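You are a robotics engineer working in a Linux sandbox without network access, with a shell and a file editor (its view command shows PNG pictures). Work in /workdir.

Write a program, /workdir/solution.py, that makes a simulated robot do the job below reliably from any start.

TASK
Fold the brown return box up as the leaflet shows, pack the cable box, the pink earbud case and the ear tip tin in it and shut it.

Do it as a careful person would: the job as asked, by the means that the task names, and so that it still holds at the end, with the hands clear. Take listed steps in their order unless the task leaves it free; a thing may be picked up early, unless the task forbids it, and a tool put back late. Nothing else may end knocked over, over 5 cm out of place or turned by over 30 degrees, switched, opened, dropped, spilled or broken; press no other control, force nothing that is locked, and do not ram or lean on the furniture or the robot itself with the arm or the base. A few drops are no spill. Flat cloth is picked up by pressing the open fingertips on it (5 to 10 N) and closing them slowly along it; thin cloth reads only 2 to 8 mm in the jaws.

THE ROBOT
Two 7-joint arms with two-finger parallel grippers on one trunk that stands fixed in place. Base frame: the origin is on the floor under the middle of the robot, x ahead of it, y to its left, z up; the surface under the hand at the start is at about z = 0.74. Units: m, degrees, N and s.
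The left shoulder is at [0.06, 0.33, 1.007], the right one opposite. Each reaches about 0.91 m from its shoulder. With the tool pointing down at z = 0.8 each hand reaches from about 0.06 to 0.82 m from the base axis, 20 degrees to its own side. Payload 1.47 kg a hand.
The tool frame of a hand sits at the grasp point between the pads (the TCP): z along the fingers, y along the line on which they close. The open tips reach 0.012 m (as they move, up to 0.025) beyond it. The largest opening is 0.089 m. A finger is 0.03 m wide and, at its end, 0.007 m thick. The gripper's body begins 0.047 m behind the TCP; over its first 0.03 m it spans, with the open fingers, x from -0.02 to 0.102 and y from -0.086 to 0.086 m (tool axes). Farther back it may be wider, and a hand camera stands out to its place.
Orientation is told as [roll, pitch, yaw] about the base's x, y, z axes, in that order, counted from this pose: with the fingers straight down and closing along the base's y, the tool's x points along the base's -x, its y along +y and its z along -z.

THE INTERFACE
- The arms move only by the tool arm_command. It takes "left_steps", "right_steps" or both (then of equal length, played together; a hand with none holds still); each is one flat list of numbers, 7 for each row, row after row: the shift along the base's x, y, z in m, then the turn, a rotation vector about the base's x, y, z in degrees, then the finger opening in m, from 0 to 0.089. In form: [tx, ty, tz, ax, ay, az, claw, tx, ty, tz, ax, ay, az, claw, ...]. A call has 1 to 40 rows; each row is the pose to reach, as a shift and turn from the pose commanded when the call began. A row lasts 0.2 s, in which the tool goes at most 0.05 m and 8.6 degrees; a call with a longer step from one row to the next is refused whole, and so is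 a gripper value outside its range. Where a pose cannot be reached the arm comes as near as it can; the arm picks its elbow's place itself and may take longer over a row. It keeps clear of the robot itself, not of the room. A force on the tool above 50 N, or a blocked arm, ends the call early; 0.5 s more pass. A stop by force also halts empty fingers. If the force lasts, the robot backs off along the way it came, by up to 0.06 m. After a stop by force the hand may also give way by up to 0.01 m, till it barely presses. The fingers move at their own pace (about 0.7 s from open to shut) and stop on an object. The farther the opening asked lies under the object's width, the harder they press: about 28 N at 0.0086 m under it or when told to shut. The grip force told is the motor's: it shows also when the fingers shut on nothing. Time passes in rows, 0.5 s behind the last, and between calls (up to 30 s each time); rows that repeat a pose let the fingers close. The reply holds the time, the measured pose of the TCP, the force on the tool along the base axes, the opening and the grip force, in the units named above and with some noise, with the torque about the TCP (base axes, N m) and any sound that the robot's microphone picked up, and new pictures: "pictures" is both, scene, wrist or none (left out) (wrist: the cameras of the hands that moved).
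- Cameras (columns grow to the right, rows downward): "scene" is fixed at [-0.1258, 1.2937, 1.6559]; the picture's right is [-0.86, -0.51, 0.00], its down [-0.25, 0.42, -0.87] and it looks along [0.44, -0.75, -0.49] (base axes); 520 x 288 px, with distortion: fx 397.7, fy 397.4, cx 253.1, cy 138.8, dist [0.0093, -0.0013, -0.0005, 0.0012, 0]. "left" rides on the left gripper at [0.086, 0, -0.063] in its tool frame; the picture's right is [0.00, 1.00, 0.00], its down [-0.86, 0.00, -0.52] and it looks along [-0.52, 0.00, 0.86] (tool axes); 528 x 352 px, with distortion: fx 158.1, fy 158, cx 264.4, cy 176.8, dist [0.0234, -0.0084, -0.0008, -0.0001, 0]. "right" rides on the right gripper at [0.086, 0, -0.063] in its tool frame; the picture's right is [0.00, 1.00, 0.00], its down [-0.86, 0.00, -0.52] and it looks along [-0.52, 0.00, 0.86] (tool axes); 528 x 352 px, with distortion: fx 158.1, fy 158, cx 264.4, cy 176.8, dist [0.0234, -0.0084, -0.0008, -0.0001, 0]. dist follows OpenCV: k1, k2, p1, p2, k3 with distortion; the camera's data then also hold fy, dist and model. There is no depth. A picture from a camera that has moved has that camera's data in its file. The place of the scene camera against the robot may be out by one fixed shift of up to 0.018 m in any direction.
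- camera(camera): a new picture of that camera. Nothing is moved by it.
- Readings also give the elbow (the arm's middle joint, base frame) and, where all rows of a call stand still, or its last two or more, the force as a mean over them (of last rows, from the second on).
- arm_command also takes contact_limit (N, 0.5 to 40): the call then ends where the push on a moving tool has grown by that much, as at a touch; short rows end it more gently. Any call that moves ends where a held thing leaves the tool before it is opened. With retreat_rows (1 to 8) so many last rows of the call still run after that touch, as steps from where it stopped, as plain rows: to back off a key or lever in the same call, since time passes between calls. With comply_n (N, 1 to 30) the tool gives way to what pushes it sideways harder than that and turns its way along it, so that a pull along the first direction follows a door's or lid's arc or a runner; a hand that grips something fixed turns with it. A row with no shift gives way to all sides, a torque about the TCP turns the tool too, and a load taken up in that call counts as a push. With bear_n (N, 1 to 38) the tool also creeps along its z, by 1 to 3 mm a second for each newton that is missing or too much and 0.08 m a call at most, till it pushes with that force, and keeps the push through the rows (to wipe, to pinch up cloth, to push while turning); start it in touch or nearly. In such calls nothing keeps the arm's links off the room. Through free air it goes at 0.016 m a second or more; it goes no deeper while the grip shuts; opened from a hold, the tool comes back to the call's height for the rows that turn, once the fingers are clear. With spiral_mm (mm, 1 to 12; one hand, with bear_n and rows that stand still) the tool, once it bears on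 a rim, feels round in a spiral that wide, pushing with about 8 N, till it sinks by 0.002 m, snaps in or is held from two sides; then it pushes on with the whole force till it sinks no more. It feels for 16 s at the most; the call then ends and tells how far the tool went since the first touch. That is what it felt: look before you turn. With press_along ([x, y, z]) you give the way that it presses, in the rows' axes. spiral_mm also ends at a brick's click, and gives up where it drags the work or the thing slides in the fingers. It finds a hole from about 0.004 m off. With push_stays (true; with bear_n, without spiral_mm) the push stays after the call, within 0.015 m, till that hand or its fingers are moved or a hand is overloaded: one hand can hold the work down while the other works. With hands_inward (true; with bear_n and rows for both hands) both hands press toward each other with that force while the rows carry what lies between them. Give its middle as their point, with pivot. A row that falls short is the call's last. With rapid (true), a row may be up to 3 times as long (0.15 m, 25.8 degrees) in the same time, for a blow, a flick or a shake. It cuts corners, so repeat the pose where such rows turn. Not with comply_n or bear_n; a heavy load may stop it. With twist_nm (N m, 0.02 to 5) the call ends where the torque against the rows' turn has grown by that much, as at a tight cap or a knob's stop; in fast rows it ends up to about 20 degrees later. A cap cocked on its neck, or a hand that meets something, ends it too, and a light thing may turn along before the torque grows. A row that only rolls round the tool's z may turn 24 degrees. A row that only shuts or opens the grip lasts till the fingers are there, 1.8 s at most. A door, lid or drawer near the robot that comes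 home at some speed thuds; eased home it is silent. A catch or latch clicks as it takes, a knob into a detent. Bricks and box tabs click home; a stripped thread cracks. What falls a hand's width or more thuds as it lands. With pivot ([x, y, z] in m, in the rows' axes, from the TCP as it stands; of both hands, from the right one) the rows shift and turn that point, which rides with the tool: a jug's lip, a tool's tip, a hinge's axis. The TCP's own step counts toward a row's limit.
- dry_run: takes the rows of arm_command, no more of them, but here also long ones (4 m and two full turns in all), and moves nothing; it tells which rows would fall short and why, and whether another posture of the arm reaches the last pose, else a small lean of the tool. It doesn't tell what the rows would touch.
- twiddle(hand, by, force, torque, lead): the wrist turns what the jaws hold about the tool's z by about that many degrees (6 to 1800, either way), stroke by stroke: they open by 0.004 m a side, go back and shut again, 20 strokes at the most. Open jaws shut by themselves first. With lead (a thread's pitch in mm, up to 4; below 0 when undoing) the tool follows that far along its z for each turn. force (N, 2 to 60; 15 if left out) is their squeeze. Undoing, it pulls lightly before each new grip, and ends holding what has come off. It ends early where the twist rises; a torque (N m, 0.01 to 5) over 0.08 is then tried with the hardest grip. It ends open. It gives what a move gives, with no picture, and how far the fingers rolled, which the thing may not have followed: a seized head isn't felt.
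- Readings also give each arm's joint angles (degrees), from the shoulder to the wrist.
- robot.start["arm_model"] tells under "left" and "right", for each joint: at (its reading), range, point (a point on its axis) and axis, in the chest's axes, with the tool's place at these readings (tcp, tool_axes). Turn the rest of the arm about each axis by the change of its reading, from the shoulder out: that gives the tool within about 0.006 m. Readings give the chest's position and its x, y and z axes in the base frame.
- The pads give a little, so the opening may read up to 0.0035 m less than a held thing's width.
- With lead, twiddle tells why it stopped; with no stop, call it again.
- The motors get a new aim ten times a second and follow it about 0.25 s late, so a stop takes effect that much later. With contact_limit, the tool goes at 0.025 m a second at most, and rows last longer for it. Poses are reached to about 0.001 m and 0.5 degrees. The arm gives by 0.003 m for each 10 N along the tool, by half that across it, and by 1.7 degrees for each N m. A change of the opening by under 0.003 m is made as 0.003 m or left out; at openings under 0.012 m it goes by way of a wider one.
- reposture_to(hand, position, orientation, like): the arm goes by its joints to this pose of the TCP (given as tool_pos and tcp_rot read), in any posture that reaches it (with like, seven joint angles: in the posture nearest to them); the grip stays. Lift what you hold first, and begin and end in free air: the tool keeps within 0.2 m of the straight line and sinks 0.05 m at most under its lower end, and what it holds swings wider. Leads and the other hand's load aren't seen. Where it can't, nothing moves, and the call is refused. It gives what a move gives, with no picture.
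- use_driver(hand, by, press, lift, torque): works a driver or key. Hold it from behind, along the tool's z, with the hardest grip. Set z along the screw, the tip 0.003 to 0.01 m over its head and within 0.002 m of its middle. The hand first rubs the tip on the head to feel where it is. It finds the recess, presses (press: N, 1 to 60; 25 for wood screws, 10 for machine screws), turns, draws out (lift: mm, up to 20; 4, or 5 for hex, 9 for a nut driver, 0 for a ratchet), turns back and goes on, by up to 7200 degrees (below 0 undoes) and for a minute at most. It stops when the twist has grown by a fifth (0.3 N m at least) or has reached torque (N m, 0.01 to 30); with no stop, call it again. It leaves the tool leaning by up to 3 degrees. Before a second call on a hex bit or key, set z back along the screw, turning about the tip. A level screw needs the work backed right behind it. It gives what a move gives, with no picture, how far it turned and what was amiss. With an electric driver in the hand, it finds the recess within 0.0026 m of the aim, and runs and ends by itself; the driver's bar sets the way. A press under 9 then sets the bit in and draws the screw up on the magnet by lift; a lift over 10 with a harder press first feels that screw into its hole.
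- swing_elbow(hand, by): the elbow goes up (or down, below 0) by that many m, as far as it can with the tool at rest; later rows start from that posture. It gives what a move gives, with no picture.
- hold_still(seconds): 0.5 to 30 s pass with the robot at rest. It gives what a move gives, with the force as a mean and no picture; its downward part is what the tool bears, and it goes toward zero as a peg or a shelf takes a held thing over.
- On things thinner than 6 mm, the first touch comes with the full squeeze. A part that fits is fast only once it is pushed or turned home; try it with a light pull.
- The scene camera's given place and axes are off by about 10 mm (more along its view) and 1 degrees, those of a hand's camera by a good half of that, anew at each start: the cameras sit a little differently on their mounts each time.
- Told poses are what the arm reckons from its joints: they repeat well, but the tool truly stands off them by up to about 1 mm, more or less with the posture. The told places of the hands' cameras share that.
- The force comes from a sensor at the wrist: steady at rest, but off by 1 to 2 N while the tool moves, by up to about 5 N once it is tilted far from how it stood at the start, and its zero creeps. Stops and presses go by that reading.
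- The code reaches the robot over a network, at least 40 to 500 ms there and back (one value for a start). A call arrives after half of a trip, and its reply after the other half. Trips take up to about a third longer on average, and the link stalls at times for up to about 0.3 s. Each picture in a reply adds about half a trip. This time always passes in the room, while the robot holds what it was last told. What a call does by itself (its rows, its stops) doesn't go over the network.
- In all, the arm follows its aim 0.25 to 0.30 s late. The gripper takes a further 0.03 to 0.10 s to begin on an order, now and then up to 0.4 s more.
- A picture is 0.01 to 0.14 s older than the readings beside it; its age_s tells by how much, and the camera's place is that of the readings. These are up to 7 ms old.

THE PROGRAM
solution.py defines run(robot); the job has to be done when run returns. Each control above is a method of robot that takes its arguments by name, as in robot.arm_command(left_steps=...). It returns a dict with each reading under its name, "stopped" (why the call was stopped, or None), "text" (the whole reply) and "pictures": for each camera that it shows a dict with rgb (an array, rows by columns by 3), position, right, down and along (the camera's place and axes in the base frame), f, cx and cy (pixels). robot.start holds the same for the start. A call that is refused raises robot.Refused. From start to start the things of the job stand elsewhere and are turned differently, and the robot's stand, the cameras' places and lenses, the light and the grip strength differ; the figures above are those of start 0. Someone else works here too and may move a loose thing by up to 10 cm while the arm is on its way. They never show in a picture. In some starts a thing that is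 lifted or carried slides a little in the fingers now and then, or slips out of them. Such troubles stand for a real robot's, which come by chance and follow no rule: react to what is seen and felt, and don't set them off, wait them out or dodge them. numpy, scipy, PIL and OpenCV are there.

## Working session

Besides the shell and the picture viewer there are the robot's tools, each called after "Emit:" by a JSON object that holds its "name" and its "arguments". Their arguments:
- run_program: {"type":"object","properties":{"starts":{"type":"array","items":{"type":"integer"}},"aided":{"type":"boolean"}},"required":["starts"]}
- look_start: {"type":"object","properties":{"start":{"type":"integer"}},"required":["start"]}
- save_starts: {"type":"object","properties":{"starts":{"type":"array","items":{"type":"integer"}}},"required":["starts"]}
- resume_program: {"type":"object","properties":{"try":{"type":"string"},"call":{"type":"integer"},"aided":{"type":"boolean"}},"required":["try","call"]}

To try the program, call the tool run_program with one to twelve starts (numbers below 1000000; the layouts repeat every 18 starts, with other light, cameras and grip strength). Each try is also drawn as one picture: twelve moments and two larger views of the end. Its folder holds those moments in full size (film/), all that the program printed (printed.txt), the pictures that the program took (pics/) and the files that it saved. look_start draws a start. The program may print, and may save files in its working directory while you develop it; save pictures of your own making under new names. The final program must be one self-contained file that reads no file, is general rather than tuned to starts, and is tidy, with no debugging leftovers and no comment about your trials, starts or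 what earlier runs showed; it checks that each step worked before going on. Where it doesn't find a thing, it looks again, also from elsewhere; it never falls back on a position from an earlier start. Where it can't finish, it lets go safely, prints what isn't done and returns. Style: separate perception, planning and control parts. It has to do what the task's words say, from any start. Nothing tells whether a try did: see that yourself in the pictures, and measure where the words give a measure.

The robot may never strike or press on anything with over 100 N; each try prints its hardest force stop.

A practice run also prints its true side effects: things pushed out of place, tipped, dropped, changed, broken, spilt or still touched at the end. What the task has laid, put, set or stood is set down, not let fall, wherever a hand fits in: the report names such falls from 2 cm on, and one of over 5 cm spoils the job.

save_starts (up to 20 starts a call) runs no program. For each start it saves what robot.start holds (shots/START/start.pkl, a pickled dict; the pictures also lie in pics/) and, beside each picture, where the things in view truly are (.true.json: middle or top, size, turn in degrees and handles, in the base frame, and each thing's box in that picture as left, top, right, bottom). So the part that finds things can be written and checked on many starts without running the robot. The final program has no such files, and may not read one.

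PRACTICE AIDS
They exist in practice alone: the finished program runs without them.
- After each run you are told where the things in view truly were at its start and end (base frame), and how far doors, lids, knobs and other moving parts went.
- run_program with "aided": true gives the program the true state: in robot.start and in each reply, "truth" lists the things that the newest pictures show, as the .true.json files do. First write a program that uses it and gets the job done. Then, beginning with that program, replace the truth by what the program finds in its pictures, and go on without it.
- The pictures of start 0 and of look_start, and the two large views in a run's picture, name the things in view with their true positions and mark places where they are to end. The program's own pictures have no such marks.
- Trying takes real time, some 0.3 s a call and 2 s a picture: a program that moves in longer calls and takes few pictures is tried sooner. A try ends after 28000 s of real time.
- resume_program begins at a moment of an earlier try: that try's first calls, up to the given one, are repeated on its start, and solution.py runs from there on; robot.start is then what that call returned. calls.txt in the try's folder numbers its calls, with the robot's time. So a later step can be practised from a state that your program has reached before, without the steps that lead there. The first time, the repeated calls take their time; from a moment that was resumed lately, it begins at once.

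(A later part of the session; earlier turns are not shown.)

```bash
cd /workdir; cat dev/sim.py; cat dev/t1.py; cat solution.py
```

```text
"""My own practice model of box + two free-floating compliant grippers, from measurements."""
import numpy as np, mujoco, cv2, copy
from scipy.spatial import ConvexHull
from scipy.spatial.transform import Rotation as Rot
R0=np.diag([-1.,1,-1]); T=3.0
def mir(p): return [(u,-v) for u,v in p]
def sym(p): return p+mir(p)
EAR=[(58.3,94.7),(116.6,94.7),(116.6,129.7),(96.8,139.7),(58.3,139.7)]; FEAR=[(-u,v) for u,v in EAR]
WING=[(119.3,86.9),(120.9,94.8),(127,103.8),(135.9,112),(148.7,120.5),(166,129.3),(203.3,129.4),(219.8,86.9)]
SIDE=[(-58.3,91.5),(58.3,91.5),(58.3,141.7),(-58.3,141.7)]
PARTS=[ # name,parent,pivot,axis,length,polys
('left side',None,(0,91.5),(1,0,0),117,[SIDE]),('right side',None,(0,-91.5),(-1,0,0),117,[mir(SIDE)]),
('left front ear','left side',(-58.3,117),(0,1,0),45,[FEAR]),('right front ear','right side',(-58.3,-117),(0,1,0),45,[mir(FEAR)]),
('left back ear','left side',(58.3,117),(0,-1,0),45,[EAR]),('right back ear','right side',(58.3,-117),(0,-1,0),45,[mir(EAR)]),
('front wall',None,(-61.5,0),(0,1,0),183,[sym([(-61.5,93),(-111.5,93)])]),
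('wall top','front wall',(-111.5,0),(0,1,0),178,[sym([(-111.5,89),(-118.4,88.7)])]),
('inner wall','wall top',(-118.4,0),(0,1,0),178,[sym([(-118.4,88.7),(-164.8,86)])]),
('back wall',None,(61.6,0),(0,-1,0),183,[sym([(61.6,91.5),(111.6,91.5)])]),
('lid','back wall',(111.6,0),(0,-1,0),174,[sym([(111.6,86.9),(224.6,86.9)])]),
('left lid wing','lid',(168.5,86.9),(1,0,0),100,[WING]),('right lid wing','lid',(168.5,-86.9),(-1,0,0),100,[mir(WING)]),
('lid flap','lid',(224.6,0),(0,-1,0),165,[sym([(224.6,82.5),(267.8,71.3)])])]
def f(v): return ' '.join(f'{x:.6g}' for x in np.ravel(v))
class Refused(Exception): pass
class Sim:
    Refused=Refused
    def __init__(s,box=(0.467,-0.02,0),mu=0.5,muf=1.0,setf=0.52,hands=None,dt=0.002):
        meshes=[]; s.setf=setf
        def geom(pts,attr):
            meshes.append(np.array(pts,float)/1000); return f'<geom type="mesh" mesh="m{len(meshes)-1}" {attr}/>'
        card=f'density="160" friction="{mu} .005 .0001" rgba=".72 .58 .4 1"'
        def prism(poly,o): return [(u-o[0],v-o[1],z) for u,v in poly for z in (-T/2,T/2)]
        def body(name,o):
            x=''
            for n,par,pv,ax,L,polys in PARTS:
                if par!=name: continue
                x+=f'<body name="{n}" pos="{f([(pv[0]-o[0])/1000,(pv[1]-o[1])/1000,0])}"><joint name="{n}" axis="{f(ax)}" range="-100 176" damping="{L*4e-5}" armature="{L*2e-7}" solreflimit="0.005 1"/>'
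                x+=''.join(geom(prism(p,pv),card) for p in polys)+body(n,pv)+'</body>'
            return x
        bx=f'<body name="box" pos="{box[0]} {box[1]} 0.7415" euler="0 0 {box[2]}"><freejoint/>'+geom(prism(sym([(-61.5,91.5),(61.6,91.5)]),(0,0)),card)+body(None,(0,0))+'</body>'
        hx='';eq='';act='';mo=''
        hands=hands or {'left':(0.45,0.17,1.0),'right':(0.45,-0.2,1.0)}
        for k,h in enumerate(('left','right')):
            col=f'contype="{2<<k}" conaffinity="{1+(4>>k)}" mass="0.01"'
            wh=col+(' rgba=".75 .8 1 1"' if k==0 else ' rgba="1 .8 .8 1"')+f' friction="{mu} .005 .0001"'; bl=col+f' rgba=".25 .25 .27 1" friction="{muf} .005 .0001"'
            def boxp(x,y,z): return [(a,b,c) for a in x for b in y for c in z]
            circ=lambda r,z:[(r*np.cos(a),r*np.sin(a),z) for a in np.arange(12)*np.pi/6]
            g=geom(boxp((-18,26),(-50,50),(-45,))+boxp((-25,28),(-49,49),(-90,))+circ(39,-150)+boxp((-20,20),(-45,45),(-140,)),wh)
            g+=geom(circ(38,-150)+circ(42,-290),wh)+geom(boxp((-56,-30),(-17,17),(-115,-80)),bl)
            Rc=Rot.from_euler('y',-31,degrees=True).as_matrix()
            g+=geom([np.array([86,0,-63])+Rc@p for p in np.array(boxp((-12.5,12.5),(-12.5,12.5),(-21,1)))],bl)+geom(boxp((25,),(-5,5),(-135,-122))+boxp((92,),(-5,5),(-88,-76)),bl)
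            for sg,n in ((1,'a'),(-1,'b')):
                pr=lambda P,w:[(x,sg*y,z) for y,z in P for x in (-w,w)]
                g+=f'<body pos="0 {sg*.035} -.0909"><joint name="{h}{n}" axis="{sg} 0 0" range="0 49.5" armature="0.002" damping="0.05"/>'
                g+=geom(pr([(-3,-5),(48,14),(51,21),(42,25),(-3,6)],6),bl)+geom(pr([(51,21),(41,20),(29,42),(40,47)],6),bl)
                g+=f'<body pos="0 {sg*.035465} .042039"><joint name="{h}{n}f" axis="{-sg} 0 0" armature="0.002"/>'
                g+=geom(pr([(-26,61),(-19.7,61),(-13.5,48),(-13.5,22),(-26,22)],15),bl+f' name="{h}{n}pad"')+geom(pr([(-26,22),(-13.5,22),(6,3),(2,-6),(-21,11)],12),bl)+'</body></body>'
                eq+=f'<joint joint1="{h}{n}f" joint2="{h}{n}" solref="0.004 1" solimp=".99 .999 .001"/>'
            eq+=f'<joint joint1="{h}b" joint2="{h}a" solref="0.004 1" solimp=".99 .999 .001"/>'
            hx+=f'<body name="{h}" pos="{f(hands[h])}" quat="0 0 1 0" gravcomp="1"><joint type="free" name="{h}"/><inertial pos="0 0 -.12" mass="2" diaginertia=".02 .02 .02"/><site name="{h}" pos="0 0 -.12"/>{g}</body>'.replace('<body pos','<body gravcomp="1" pos')
            mo+=f'<body name="{h}m" mocap="true" pos="{f(hands[h])}" quat="0 0 1 0"><site name="{h}m" pos="0 0 -.12"/></body>'
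            for i,(kp,kv) in enumerate(((6666,200),(6666,200),(3333,150),(33.7,1.4),(33.7,1.4),(33.7,1.4))):
                act+=f'<position site="{h}" refsite="{h}m" gear="{f(np.eye(6)[i])}" kp="{kp}" kv="{kv}"/>'
            act+=f'<position name="{h}" joint="{h}a" kp="36" kv="0.5" forcerange="-3 3"/>'
        xml=f'''<mujoco><compiler angle="degree" autolimits="true" boundmass="1e-4" boundinertia="1e-8"/><option timestep="{dt}" integrator="implicitfast" cone="elliptic" impratio="10"/>
        <default><geom solref="0.005 1" solimp=".98 .995 .001"/></default>
        <asset>{''.join(f'<mesh name="m{i}" vertex="{f(m)}"/>' for i,m in enumerate(meshes))}</asset>
        <worldbody><geom name="table" type="plane" size="2 2 .1" pos="0 0 .74" friction="{mu} .005 .0001" conaffinity="7"/>{bx}{hx}{mo}</worldbody>
        <equality>{eq}<joint name="l0" joint1="inner wall" polycoef="1.5708 0 0 0 0" active="false"/><joint name="l1" joint1="wall top" polycoef="1.5708 0 0 0 0" active="false"/><joint name="l2" joint1="front wall" polycoef="1.5708 0 0 0 0" active="false"/></equality><actuator>{act}</actuator></mujoco>'''
        s.m=m=mujoco.MjModel.from_xml_string(xml); s.d=mujoco.MjData(m)
        s.j=np.array([m.joint(p[0]).id for p in PARTS]); s.qa=m.jnt_qposadr[s.j]; s.L=np.array([p[4] for p in PARTS])/117
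        s.S=dict(peak=np.zeros(14),rest=np.zeros(14),cmd={h:(np.array(hands[h],float),R0.copy()) for h in hands},aim={h:(np.array(hands[h],float),R0.copy()) for h in hands},w={h:0.089 for h in hands},wa={h:0.089 for h in hands},stay={})
        s.faces=[]
        for gi in range(m.ngeom):
            if m.geom_type[gi]!=mujoco.mjtGeom.mjGEOM_MESH: continue
            a=m.mesh_vertadr[m.geom_dataid[gi]]; V=m.mesh_vert[a:a+m.mesh_vertnum[m.geom_dataid[gi]]].astype(float); H=ConvexHull(V)
            F={}
            for sx,e in zip(H.simplices,H.equations): F.setdefault(tuple(np.round(e[:3],2)+0.0),[e[:3],set()])[1].update(sx)
            s.faces+=[(gi,n,V[list(ix)]) for n,ix in F.values()]
        s.frames=[]; s.log=[]; s.peakF=0; s.hits=set()
        s.crease(); mujoco.mj_forward(m,s.d); s.start=s.reply(True)
    def save(s): return (copy.copy(s.d),copy.deepcopy(s.S))
    def load(s,st): s.d=copy.copy(st[0]); s.S=copy.deepcopy(st[1]); s.crease(); s.start=s.reply(True)
    def crease(s):
        q=np.degrees(s.d.qpos[s.qa]); S=s.S; S['peak']=pk=np.maximum(S['peak'],abs(q))
        k=np.interp(pk,[0,14,25,50,76],[.57,.57,.65,.24,.15]); fr=np.interp(pk,[0,14,25,36],[0,0,.85*s.setf,s.setf])
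        r=S['rest']; r[:]=np.where((q>14)&(fr*q>r),fr*q,np.where((q<-14)&(fr*q<r),fr*q,r))
        s.m.jnt_stiffness[s.j]=k*s.L; s.m.qpos_spring[s.qa]=np.radians(r)
        if q[6]>84 and q[6]+q[7]+q[8]>264 and not s.d.eq_active[-1]: s.d.eq_active[-3:]=1; s.click=True
    def pose(s,h): b=s.d.body(h); return b.xpos.copy(),b.xmat.reshape(3,3).copy()
    def opening(s,h): q=s.d.joint(h+'a').qpos[0]; return 2*(0.035+0.055*np.sin(np.radians(40.15)-q)-0.026)
    def force(s,h): i=0 if h=='left' else 7; return -(s.S['aim'][h][1]@s.d.actuator_force[i:i+3])
    def contact(s,h):
        F=np.zeros(3); c6=np.zeros(6); root=s.m.body(h).id
        for i,c in enumerate(s.d.contact):
            r=s.m.body_rootid[s.m.geom_bodyid[c.geom]]
            if root in r:
                mujoco.mj_contactForce(s.m,s.d,i,c6); F+=(1 if r[1]==root else -1)*(c.frame.reshape(3,3).T@c6[:3])
                me=c.geom[1] if r[1]==root else c.geom[0]; ot=c.geom[0] if r[1]==root else c.geom[1]
                if c6[0]>0.3 and 'pad' not in s.m.geom(me).name: s.hits.add(f"{h[0]}:g{me-s.m.body(h).geomadr[0]}~{s.m.body(s.m.geom_bodyid[ot]).name or 'finger'}")
        return F
    def tick(s):
        S=s.S
        for k,h in enumerate(('left','right')):
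            p,R=S['aim'][h]; pc,Rc=S['cmd'][h]; a=0.12
            S['aim'][h]=p,R=p+(pc-p)*a,Rot.from_rotvec(Rot.from_matrix(Rc@R.T).as_rotvec()*a).as_matrix()@R
            s.d.mocap_pos[k]=p; s.d.mocap_quat[k]=Rot.from_matrix(R).as_quat(scalar_first=True)
            S['wa'][h]+=np.clip(S['w'][h]-S['wa'][h],-0.0025,0.0025); w=S['wa'][h]-(0.003 if S['wa'][h]<=0.0005 else 0)
            s.d.ctrl[7*k+6]=np.radians(40.15)-np.arcsin((w/2+0.026-0.035)/0.055)
        s.crease(); mujoco.mj_step(s.m,s.d,int(round(0.02/s.m.opt.timestep)))
    def arm_command(s,left_steps=None,right_steps=None,pictures=None,contact_limit=None,bear_n=None,push_stays=False,press_along=None,**kw):
        rows={h:np.reshape(r,(-1,7)) for h,r in (('left',left_steps),('right',right_steps)) if r is not None}
        S=s.S; base=dict(S['cmd']); stop=None; F0={h:s.contact(h) for h in rows}; off={h:np.zeros(3) for h in rows}; s.click=False
        for h in ('left','right'):
            if h in rows: S['stay'].pop(h,None)
            elif h not in S['stay'] and np.linalg.norm(s.contact(h))>4: p,R=s.pose(h); S['cmd'][h]=(0.3*S['cmd'][h][0]+0.7*p,R)
        prev={h:np.r_[np.zeros(6),S['w'][h]] for h in rows}
        for i in range(len(next(iter(rows.values())))):
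            n=10
            if contact_limit: n=max(10,int(max(np.linalg.norm(rows[h][i,:3]-prev[h][:3]) for h in rows)/0.025/0.02))
            for t in range(1,n+1):
                for h in rows:
                    x=prev[h]+(rows[h][i]-prev[h])*t/n; R=Rot.from_rotvec(x[3:6],degrees=True).as_matrix()@base[h][1]
                    if bear_n:
                        dr=np.array(press_along,float) if press_along is not None else R[:,2]; dr=dr/np.linalg.norm(dr)
                        off[h]+=dr*np.clip((bear_n+s.contact(h)@dr)*0.001,-0.016,0.016)*0.02
                    S['cmd'][h]=(base[h][0]+x[:3]+off[h],R); S['w'][h]=rows[h][i,6]
                s.tick()
                if t%5==0 or contact_limit:
                    for h in ('left','right'):
                        F=s.contact(h); s.peakF=max(s.peakF,np.linalg.norm(F))
                        if np.linalg.norm(F)>50: stop='force passed its limit'
                        if h in rows and contact_limit and np.linalg.norm(F-F0[h])>contact_limit: stop='changed by as much as was asked'
                if stop: break
            s.log.append({h:S['cmd'][h] for h in S['cmd']})
            if stop:
                for h in rows: S['cmd'][h]=s.pose(h)
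                break
            prev={h:rows[h][i] for h in rows}
        for t in range(25): s.tick()
        if push_stays:
            for h in rows: S['stay'][h]=bear_n
        return s.reply(pictures,stop)
    def hold_still(s,seconds):
        for t in range(int(min(seconds,2)/0.02)): s.tick()
        return s.reply(None)
    def camera(s,camera): return s.reply(True)
    def reposture_to(s,hand,position,orientation,like=None):
        p0,Ra=s.S['cmd'][hand]; R=Rot.from_euler('xyz',orientation,degrees=True).as_matrix()@R0; rv=Rot.from_matrix(R@Ra.T).as_rotvec()
        for t in np.arange(1,101)/100: s.S['cmd'][hand]=(p0+(np.array(position)-p0)*t,Rot.from_rotvec(rv*t).as_matrix()@Ra); s.tick()
        return s.hold_still(0.6)
    def reply(s,pics,stop=None):
        r={'stopped':stop,'text':'click' if getattr(s,'click',False) else '','time_s':s.d.time,'pictures':{'x':None} if pics else {}}; s.click=False
        for h in ('left','right'):
            p,R=s.pose(h); F=s.contact(h).tolist()
            r.update({h+'_tool_pos':p.tolist(),h+'_tcp_rot':Rot.from_matrix(R@R0).as_euler('xyz',degrees=True).tolist(),h+'_force':F,h+'_mean force':F,h+'_opening':max(0,s.opening(h)),h+'_joint angles':[0]*7})
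        b=s.d.body('box'); Rb=b.xmat.reshape(3,3)
        r['truth']=[{'name':'brown return box','centre':b.xpos.tolist(),'yaw':np.degrees(np.arctan2(Rb[1,0],Rb[0,0]))-90,'tilt':round(np.degrees(np.arccos(min(1,Rb[2,2]))))}]+[{'name':'brown return box '+p[0],'now':np.degrees(s.d.qpos[a]),'pivot':s.d.body(p[0]).xpos.tolist()} for p,a in zip(PARTS,s.qa)]
        return r
    def draw(s,az,el,c,W=330,H=280,sc=1000):
        a,e=np.radians([az,el]); fw=-np.array([np.cos(e)*np.cos(a),np.cos(e)*np.sin(a),np.sin(e)]); rt=np.array([-np.sin(a),np.cos(a),0]); M=np.array([rt,np.cross(fw,rt),fw])
        im=np.full((H,W,3),235,np.uint8); zb=np.full((H,W),9.); X,Y=np.meshgrid((np.arange(W)-W/2)/sc,(np.arange(H)-H/2)/sc); ids=np.zeros((H,W),np.int32)
        for fi,(gi,n,V) in enumerate(s.faces):
            R=M@s.d.geom_xmat[gi].reshape(3,3); nn=R@n
            if nn[2]>-0.02: continue
            Q=V@R.T+M@(s.d.geom_xpos[gi]-c); px=Q[:,:2]*sc+[W/2,H/2]
            x0,y0=np.maximum(np.floor(px.min(0)),0).astype(int); x1,y1=np.minimum(np.ceil(px.max(0))+1,[W,H]).astype(int)
            if x1<=x0 or y1<=y0: continue
            mk=np.zeros((y1-y0,x1-x0),np.uint8); cv2.fillConvexPoly(mk,cv2.convexHull(((px-[x0,y0])*16).astype(np.int32)),1,shift=4)
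            sl=np.s_[y0:y1,x0:x1]; z=np.clip((nn@Q[0]-nn[0]*X[sl]-nn[1]*Y[sl])/nn[2],Q[:,2].min(),Q[:,2].max()); ok=(mk>0)&(z<zb[sl])
            zb[sl][ok]=z[ok]; ids[sl][ok]=gi+1; im[sl][ok]=np.clip(s.m.geom_rgba[gi,2::-1]*255*(0.65+0.4*abs(nn@[0.4,-0.6,-0.7])),0,255)
        ed=(ids!=np.roll(ids,1,0))|(ids!=np.roll(ids,1,1)); im[ed]=im[ed]//2
        return im
    def snap(s,tag,views):
        ims=[s.draw(*v) for v in views]; im=np.vstack(ims); cv2.putText(im,tag,(3,13),0,0.45,(0,0,255),1); s.frames.append(im)
    def film(s,path,cols=5):
        F=s.frames+[np.full_like(s.frames[0],255)]*(-len(s.frames)%cols); cv2.imwrite(path,np.vstack([np.hstack(F[i:i+cols]) for i in range(0,len(F),cols)])); s.frames=[]
import sys,time; sys.path.insert(0,'/workdir/dev')
from lib import *; from sim import Sim
sys.path.insert(0,'/workdir/runs/011_start6'); import solution
S=Sim(); t=time.time(); solution.run(S); print(time.time()-t,S.d.time,S.hits)
c=np.array([0.467,0.02,0.82]); S.snap('a',[(180,10,c)]); S.snap('b',[(130,35,c)]); S.snap('c',[(90,5,c)]); S.film('/workdir/v/f.png',3)
import sys; sys.path.insert(0,'/workdir/dev')
from lib import *
def run(robot):
    g=Rig(robot); g.frame(*g.true_frame())
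    g.go(left=tip([0,150,250],ori(0),89))
    for i,(u,v,z) in enumerate(((-130,0,90),(-120,-90,60),(10,-60,70),(170,-60,70),(-60,-50,25))):
        g.go(right=tip([u,v,z],ori(0,10,0),89),hold=3); g.shot(f'blank{i}','right')
    g.go(right=tip([0,-150,200],ori(0),89))
    g.auto('right',tip([70,-120,200],ori(0,0,-70),89))
    for yaw in (0,90,270):
        for w in (89,0):
            g.go(left=[tip([-30,20,130],ori(y),w) for y in ([yaw-135,yaw] if yaw==270 and w==89 else [yaw])],hold=4); g.shot(f'grip{yaw}_{w}','right')
    g.go(left=[tip([-30,-70,175],ori(270),89)],hold=4); g.shot('grip_near','right')
    g.go(right=tip([0,-250,250],ori(0,0,-70),89))
    g.go(left=[tip([0,150,200],ori(y),0) for y in (135,0)])
    # support function of the hand on the bare table
    for w,ang in ((0,[(0,0),(0,20),(0,40),(0,50),(0,60),(0,70),(30,0),(50,0),(65,0),(-25,0),(-35,0),(-45,0)]),(89,[(0,0),(0,20),(0,40),(0,50),(0,60),(0,70)])):
        for tu,tv in ang:
            R=ori(90 if tu else 0,0,tv+abs(tu)) if tu>=0 else ori(270,0,-tu)
            f=lambda z: tip([20,185,z],R,w,y=w/2)
            h=45 if max(abs(tu),tv)>=60 or tu<=-45 else 25
            if tu in (30,-25) or (w==89 and tv==0):
                g.go(left=g.at('left')+[0,0,80]); g.auto('left',f(120))
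            g.go(left=f(h),hold=1)
            g.go(left=f(-5),step=2,contact_limit=2)
            print(w,tu,tv,round((g.meas('left').p-f(0).p)[2],1))
            g.go(left=f(50))
```

```bash
cd /workdir; ls v runs/003_start8 runs/003_start8/pics; cat runs/011_start6/solution.py; cat runs/011_start6/printed.txt; cat dev/kin.py
```

```text
runs/003_start8:
calls.txt
film
film.png
pics
printed.txt
solution.py

runs/003_start8/pics:
000_left.json
000_left.png
000_right.json
000_right.png
000_scene.json
000_scene.png
002_left.json
002_left.png
004_left.json
004_left.png
005_left.json
005_left.png
006_left.json
006_left.png
007_left.json
007_left.png
008_left.json
008_left.png
010_left.json
010_left.png
011_left.json
011_left.png
012_left.json
012_left.png

v:
f.png
grip.png
leaf.png
m_left0.png
m_left1.png
m_right0.png
m_right1.png
m_scene0.png
m_scene1.png
ortho13.png
ortho15.png
ortho17.png
s0_left.png
s0_right.png
s0_scene.png
import sys; sys.path.insert(0,'/workdir/dev')
from lib import *
def run(robot):
    g=Rig(robot); g.frame(*g.true_frame())
    Rr=ori(0,0,-35); Rl=ori(0,0,2.5)
    def pad(v,z,R=Rl): return tip([0,v,z],R,89,y=44.4)
    g.go(left=pad(148,60),right=tip([0,-60,60],Rr,y=-7))
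    g.go(left=pad(148,3),right=tip([0,-60,4],Rr,y=-7),hold=2)
    g.go(right=[g.at('right')]*8,bear_n=25,push_stays=True,press_along=[0,0,-1],tag='press')
    g.go(left=pad(148,-3),step=0.5,contact_limit=1.5)
    z0=(g.meas('left').p-pad(148,0).p)[2]; print(z0)
    def arc(a,r=47.5,t=None):
        s=np.radians(a); return pad(91.5+r*np.cos(s),z0-0.5+r*np.sin(s),ori(0,0,2.5 if t is None else t))
    g.go(left=[pad(143,z0-0.5),pad(136.5,z0-0.5)],step=1,hold=2,tag='in')
    for a in (4,8,12,16,22,30):
        g.go(left=arc(a,45),step=1.5,hold=2,tag=f'{a}',pictures='wrist')
    print(g.force('right'),g.meas('right').p)
    def P1(v,z,t): return pad(v,z,ori(0,0,t))
    g.go(left=P1(115,25,30),step=3,hold=2,tag='50',pictures='wrist')
    if 'LS' not in g.angles(): return
    g.go(left=P1(135,15,30),step=3,hold=2,tag='rel',pictures='wrist')
    g.go(left=[P1(115,25,30),P1(93,25,30)],step=3,hold=2,tag='90',pictures='wrist')
    g.go(left=[P1(115,25,30),P1(135,15,30)],step=3,hold=2,tag='rel',pictures='wrist')
    g.wait(5); g.look('5s','left')
    g.go(left=[P1(115,25,30),P1(93,25,30),P1(80,30,30)],step=3,hold=2,tag='110',pictures='wrist')
    g.go(left=[P1(93,25,30),P1(125,25,30)],step=3,hold=2,tag='rel',pictures='wrist')
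    g.go(left=[P1(93,25,30),P1(80,30,30),P1(66,28,30)],step=3,hold=2,tag='135',pictures='wrist')
    g.go(left=[P1(80,30,30),P1(125,30,30)],step=3,hold=2,tag='rel',pictures='wrist')
    g.wait(20); g.look('20s','left')
#3 press: R err[0.4, 0.5, -4.3] F[-6.1, -4.1, 24.6] w0.0 
0.7057633453886893
#5 in: L err[0.6, 4.7, -0.2] F[-0.9, 6.7, 2.1] w88.8 
#6 4: L err[0.8, 4.7, -1.9] F[0.4, 6.0, 0.0] w88.8 LS=2 | box [0, 0, 1] yaw -0 tilt 0
#7 8: L err[0.6, 5.0, -2.5] F[0.1, 6.3, -1.1] w88.8 LS=5 | box [0, 0, 1] yaw -0 tilt 0
#8 12: L err[0.5, 5.1, -2.6] F[0.3, 7.5, -1.3] w88.8 LS=8 | box [0, 0, 1] yaw -0 tilt 0
#9 16: L err[0.5, 5.4, -2.9] F[0.2, 7.5, -1.3] w88.8 LS=11 | box [0, 0, 1] yaw -0 tilt 0
#10 22: L err[0.6, 5.2, -2.2] F[0.4, 7.3, -1.5] w88.8 LS=17 | box [0, 0, 1] yaw -0 tilt 0
#11 30: L err[0.8, 5.7, -2.2] F[0.2, 8.6, 0.0] w89.1 LS=24 | box [0, 0, 1] yaw -0 tilt 0
[-5.55171884 -3.8701961  24.3       ] [  0.85226108 -67.69463532  23.6       ]
#12 50: L err[3.0, 13.4, 2.8] F[-4.6, 23.9, 11.1] w89.1 LS=34 | box [1, -2, 1] yaw -0 tilt 0
#13 rel: L err[2.5, 1.4, 0.9] F[2.7, 3.0, 0.1] w88.8 LS=17 | box [1, -2, 1] yaw -0 tilt 0
#14 90: L err[0.8, 1.5, -0.1] F[0.7, 3.3, 0.4] w88.8 LS=76 | box [2, -4, 1] yaw -0 tilt 0
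#15 rel: L err[0.2, -0.1, -0.3] F[0.4, -0.2, -0.7] w88.8 LS=41 | box [2, -4, 1] yaw -0 tilt 0
#17 5s: LS=41 | box [3, -4, 1] yaw -0 tilt 0
#18 110: L err[0.8, 2.9, -1.3] F[0.8, 4.0, -2.6] w88.8 LS=102 | box [3, -4, 1] yaw -0 tilt 0
#19 rel: L err[0.3, 0.5, -0.6] F[0.7, -0.1, -0.8] w88.8 LS=52 | box [3, -4, 1] yaw -0 tilt 0
#20 135: L err[1.3, 1.7, -0.7] F[0.1, 2.8, -0.7] w88.8 LS=130 | box [3, -3, 1] yaw -0 tilt 0
#21 rel: L err[0.5, 0.9, -0.4] F[0.4, -0.1, -1.0] w88.8 LS=68 | box [3, -3, 1] yaw -0 tilt 0
#23 20s: LS=68 | box [3, -3, 1] yaw -0 tilt 0
import numpy as np, pickle
from scipy.spatial.transform import Rotation as Rot
def skew(a): return np.array([[0,-a[2],a[1]],[a[2],0,-a[0]],[-a[1],a[0],0]])
def logR(R):
    v=np.array([R[2,1]-R[1,2],R[0,2]-R[2,0],R[1,0]-R[0,1]])/2; s=np.linalg.norm(v); c=(np.trace(R)-1)/2
    if s<1e-6: return v if c>0 else Rot.from_matrix(R).as_rotvec()
    return v/s*np.arctan2(s,c)
class Arm:
    def __init__(s,m,chest=(0,0,1.007)):
        s.q0=np.radians(m['at']); s.lim=np.radians(m['range']); s.pt=np.array(m['point'])+chest
        s.ax=np.array(m['axis']); s.ax/=np.linalg.norm(s.ax,axis=1)[:,None]
        s.tcp=np.array(m['tcp'])+chest; s.Rt=Rot.from_matrix(np.array(m['tool_axes']).T).as_matrix()
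        s.K=[skew(a) for a in s.ax]; s.K2=[k@k for k in s.K]
    def fk(s,q):
        R=np.eye(3); t=np.zeros(3); P=np.empty((7,3)); A=np.empty((7,3)); d=q-s.q0
        for i in range(7):
            P[i]=R@s.pt[i]+t; A[i]=R@s.ax[i]
            R=R@(np.eye(3)+np.sin(d[i])*s.K[i]+(1-np.cos(d[i]))*s.K2[i]); t=P[i]-R@s.pt[i]
        return R@s.tcp+t,R@s.Rt,P,A
    def ik(s,p,R,q,pull=None,it=60,gain=0.15):
        q=q.copy()
        for k in range(it):
            pp,RR,P,A=s.fk(q); e=np.r_[p-pp,0.3*logR(R@RR.T)]
            J=np.vstack([np.cross(A,pp-P).T,0.3*A.T]); Ji=J.T@np.linalg.inv(J@J.T+1e-5*np.eye(6))
            dq=Ji@e
            if pull is not None and k<it-6: dq+=(np.eye(7)-Ji@J)@(gain*pull(q,P,A))
            elif np.linalg.norm(e)<1e-5: break
            q=np.clip(q+dq*min(1,0.35/max(np.abs(dq).max(),1e-9)),s.lim[:,0],s.lim[:,1])
        pp,RR,P,A=s.fk(q)
        return q,np.linalg.norm(np.r_[p-pp,0.3*logR(R@RR.T)])
    def margin(s,q): return np.degrees(np.minimum(q-s.lim[:,0],s.lim[:,1]-q).min())
def arms(start=0):
    d=pickle.load(open(f'/workdir/shots/{start}/start.pkl','rb'))
    return {h:Arm(d['arm_model'][h]) for h in ('left','right')}
if __name__=='__main__':
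    A=arms()
    for s in range(0,18):
        d=pickle.load(open(f'/workdir/shots/{s}/start.pkl','rb'))
        print(s,[(np.round((A[h].fk(np.radians(d[h+'_joint angles']))[0]-d[h+'_tool_pos'])*1000).tolist(),np.round(d[h+'_joint angles']).astype(int).tolist()) for h in A])
    print(np.round(A['left'].fk(np.zeros(7))[2],3),np.round(A['left'].fk(np.zeros(7))[3],2),np.round(A['right'].fk(np.zeros(7))[3],2),A['left'].fk(np.zeros(7))[1].round(2))
```

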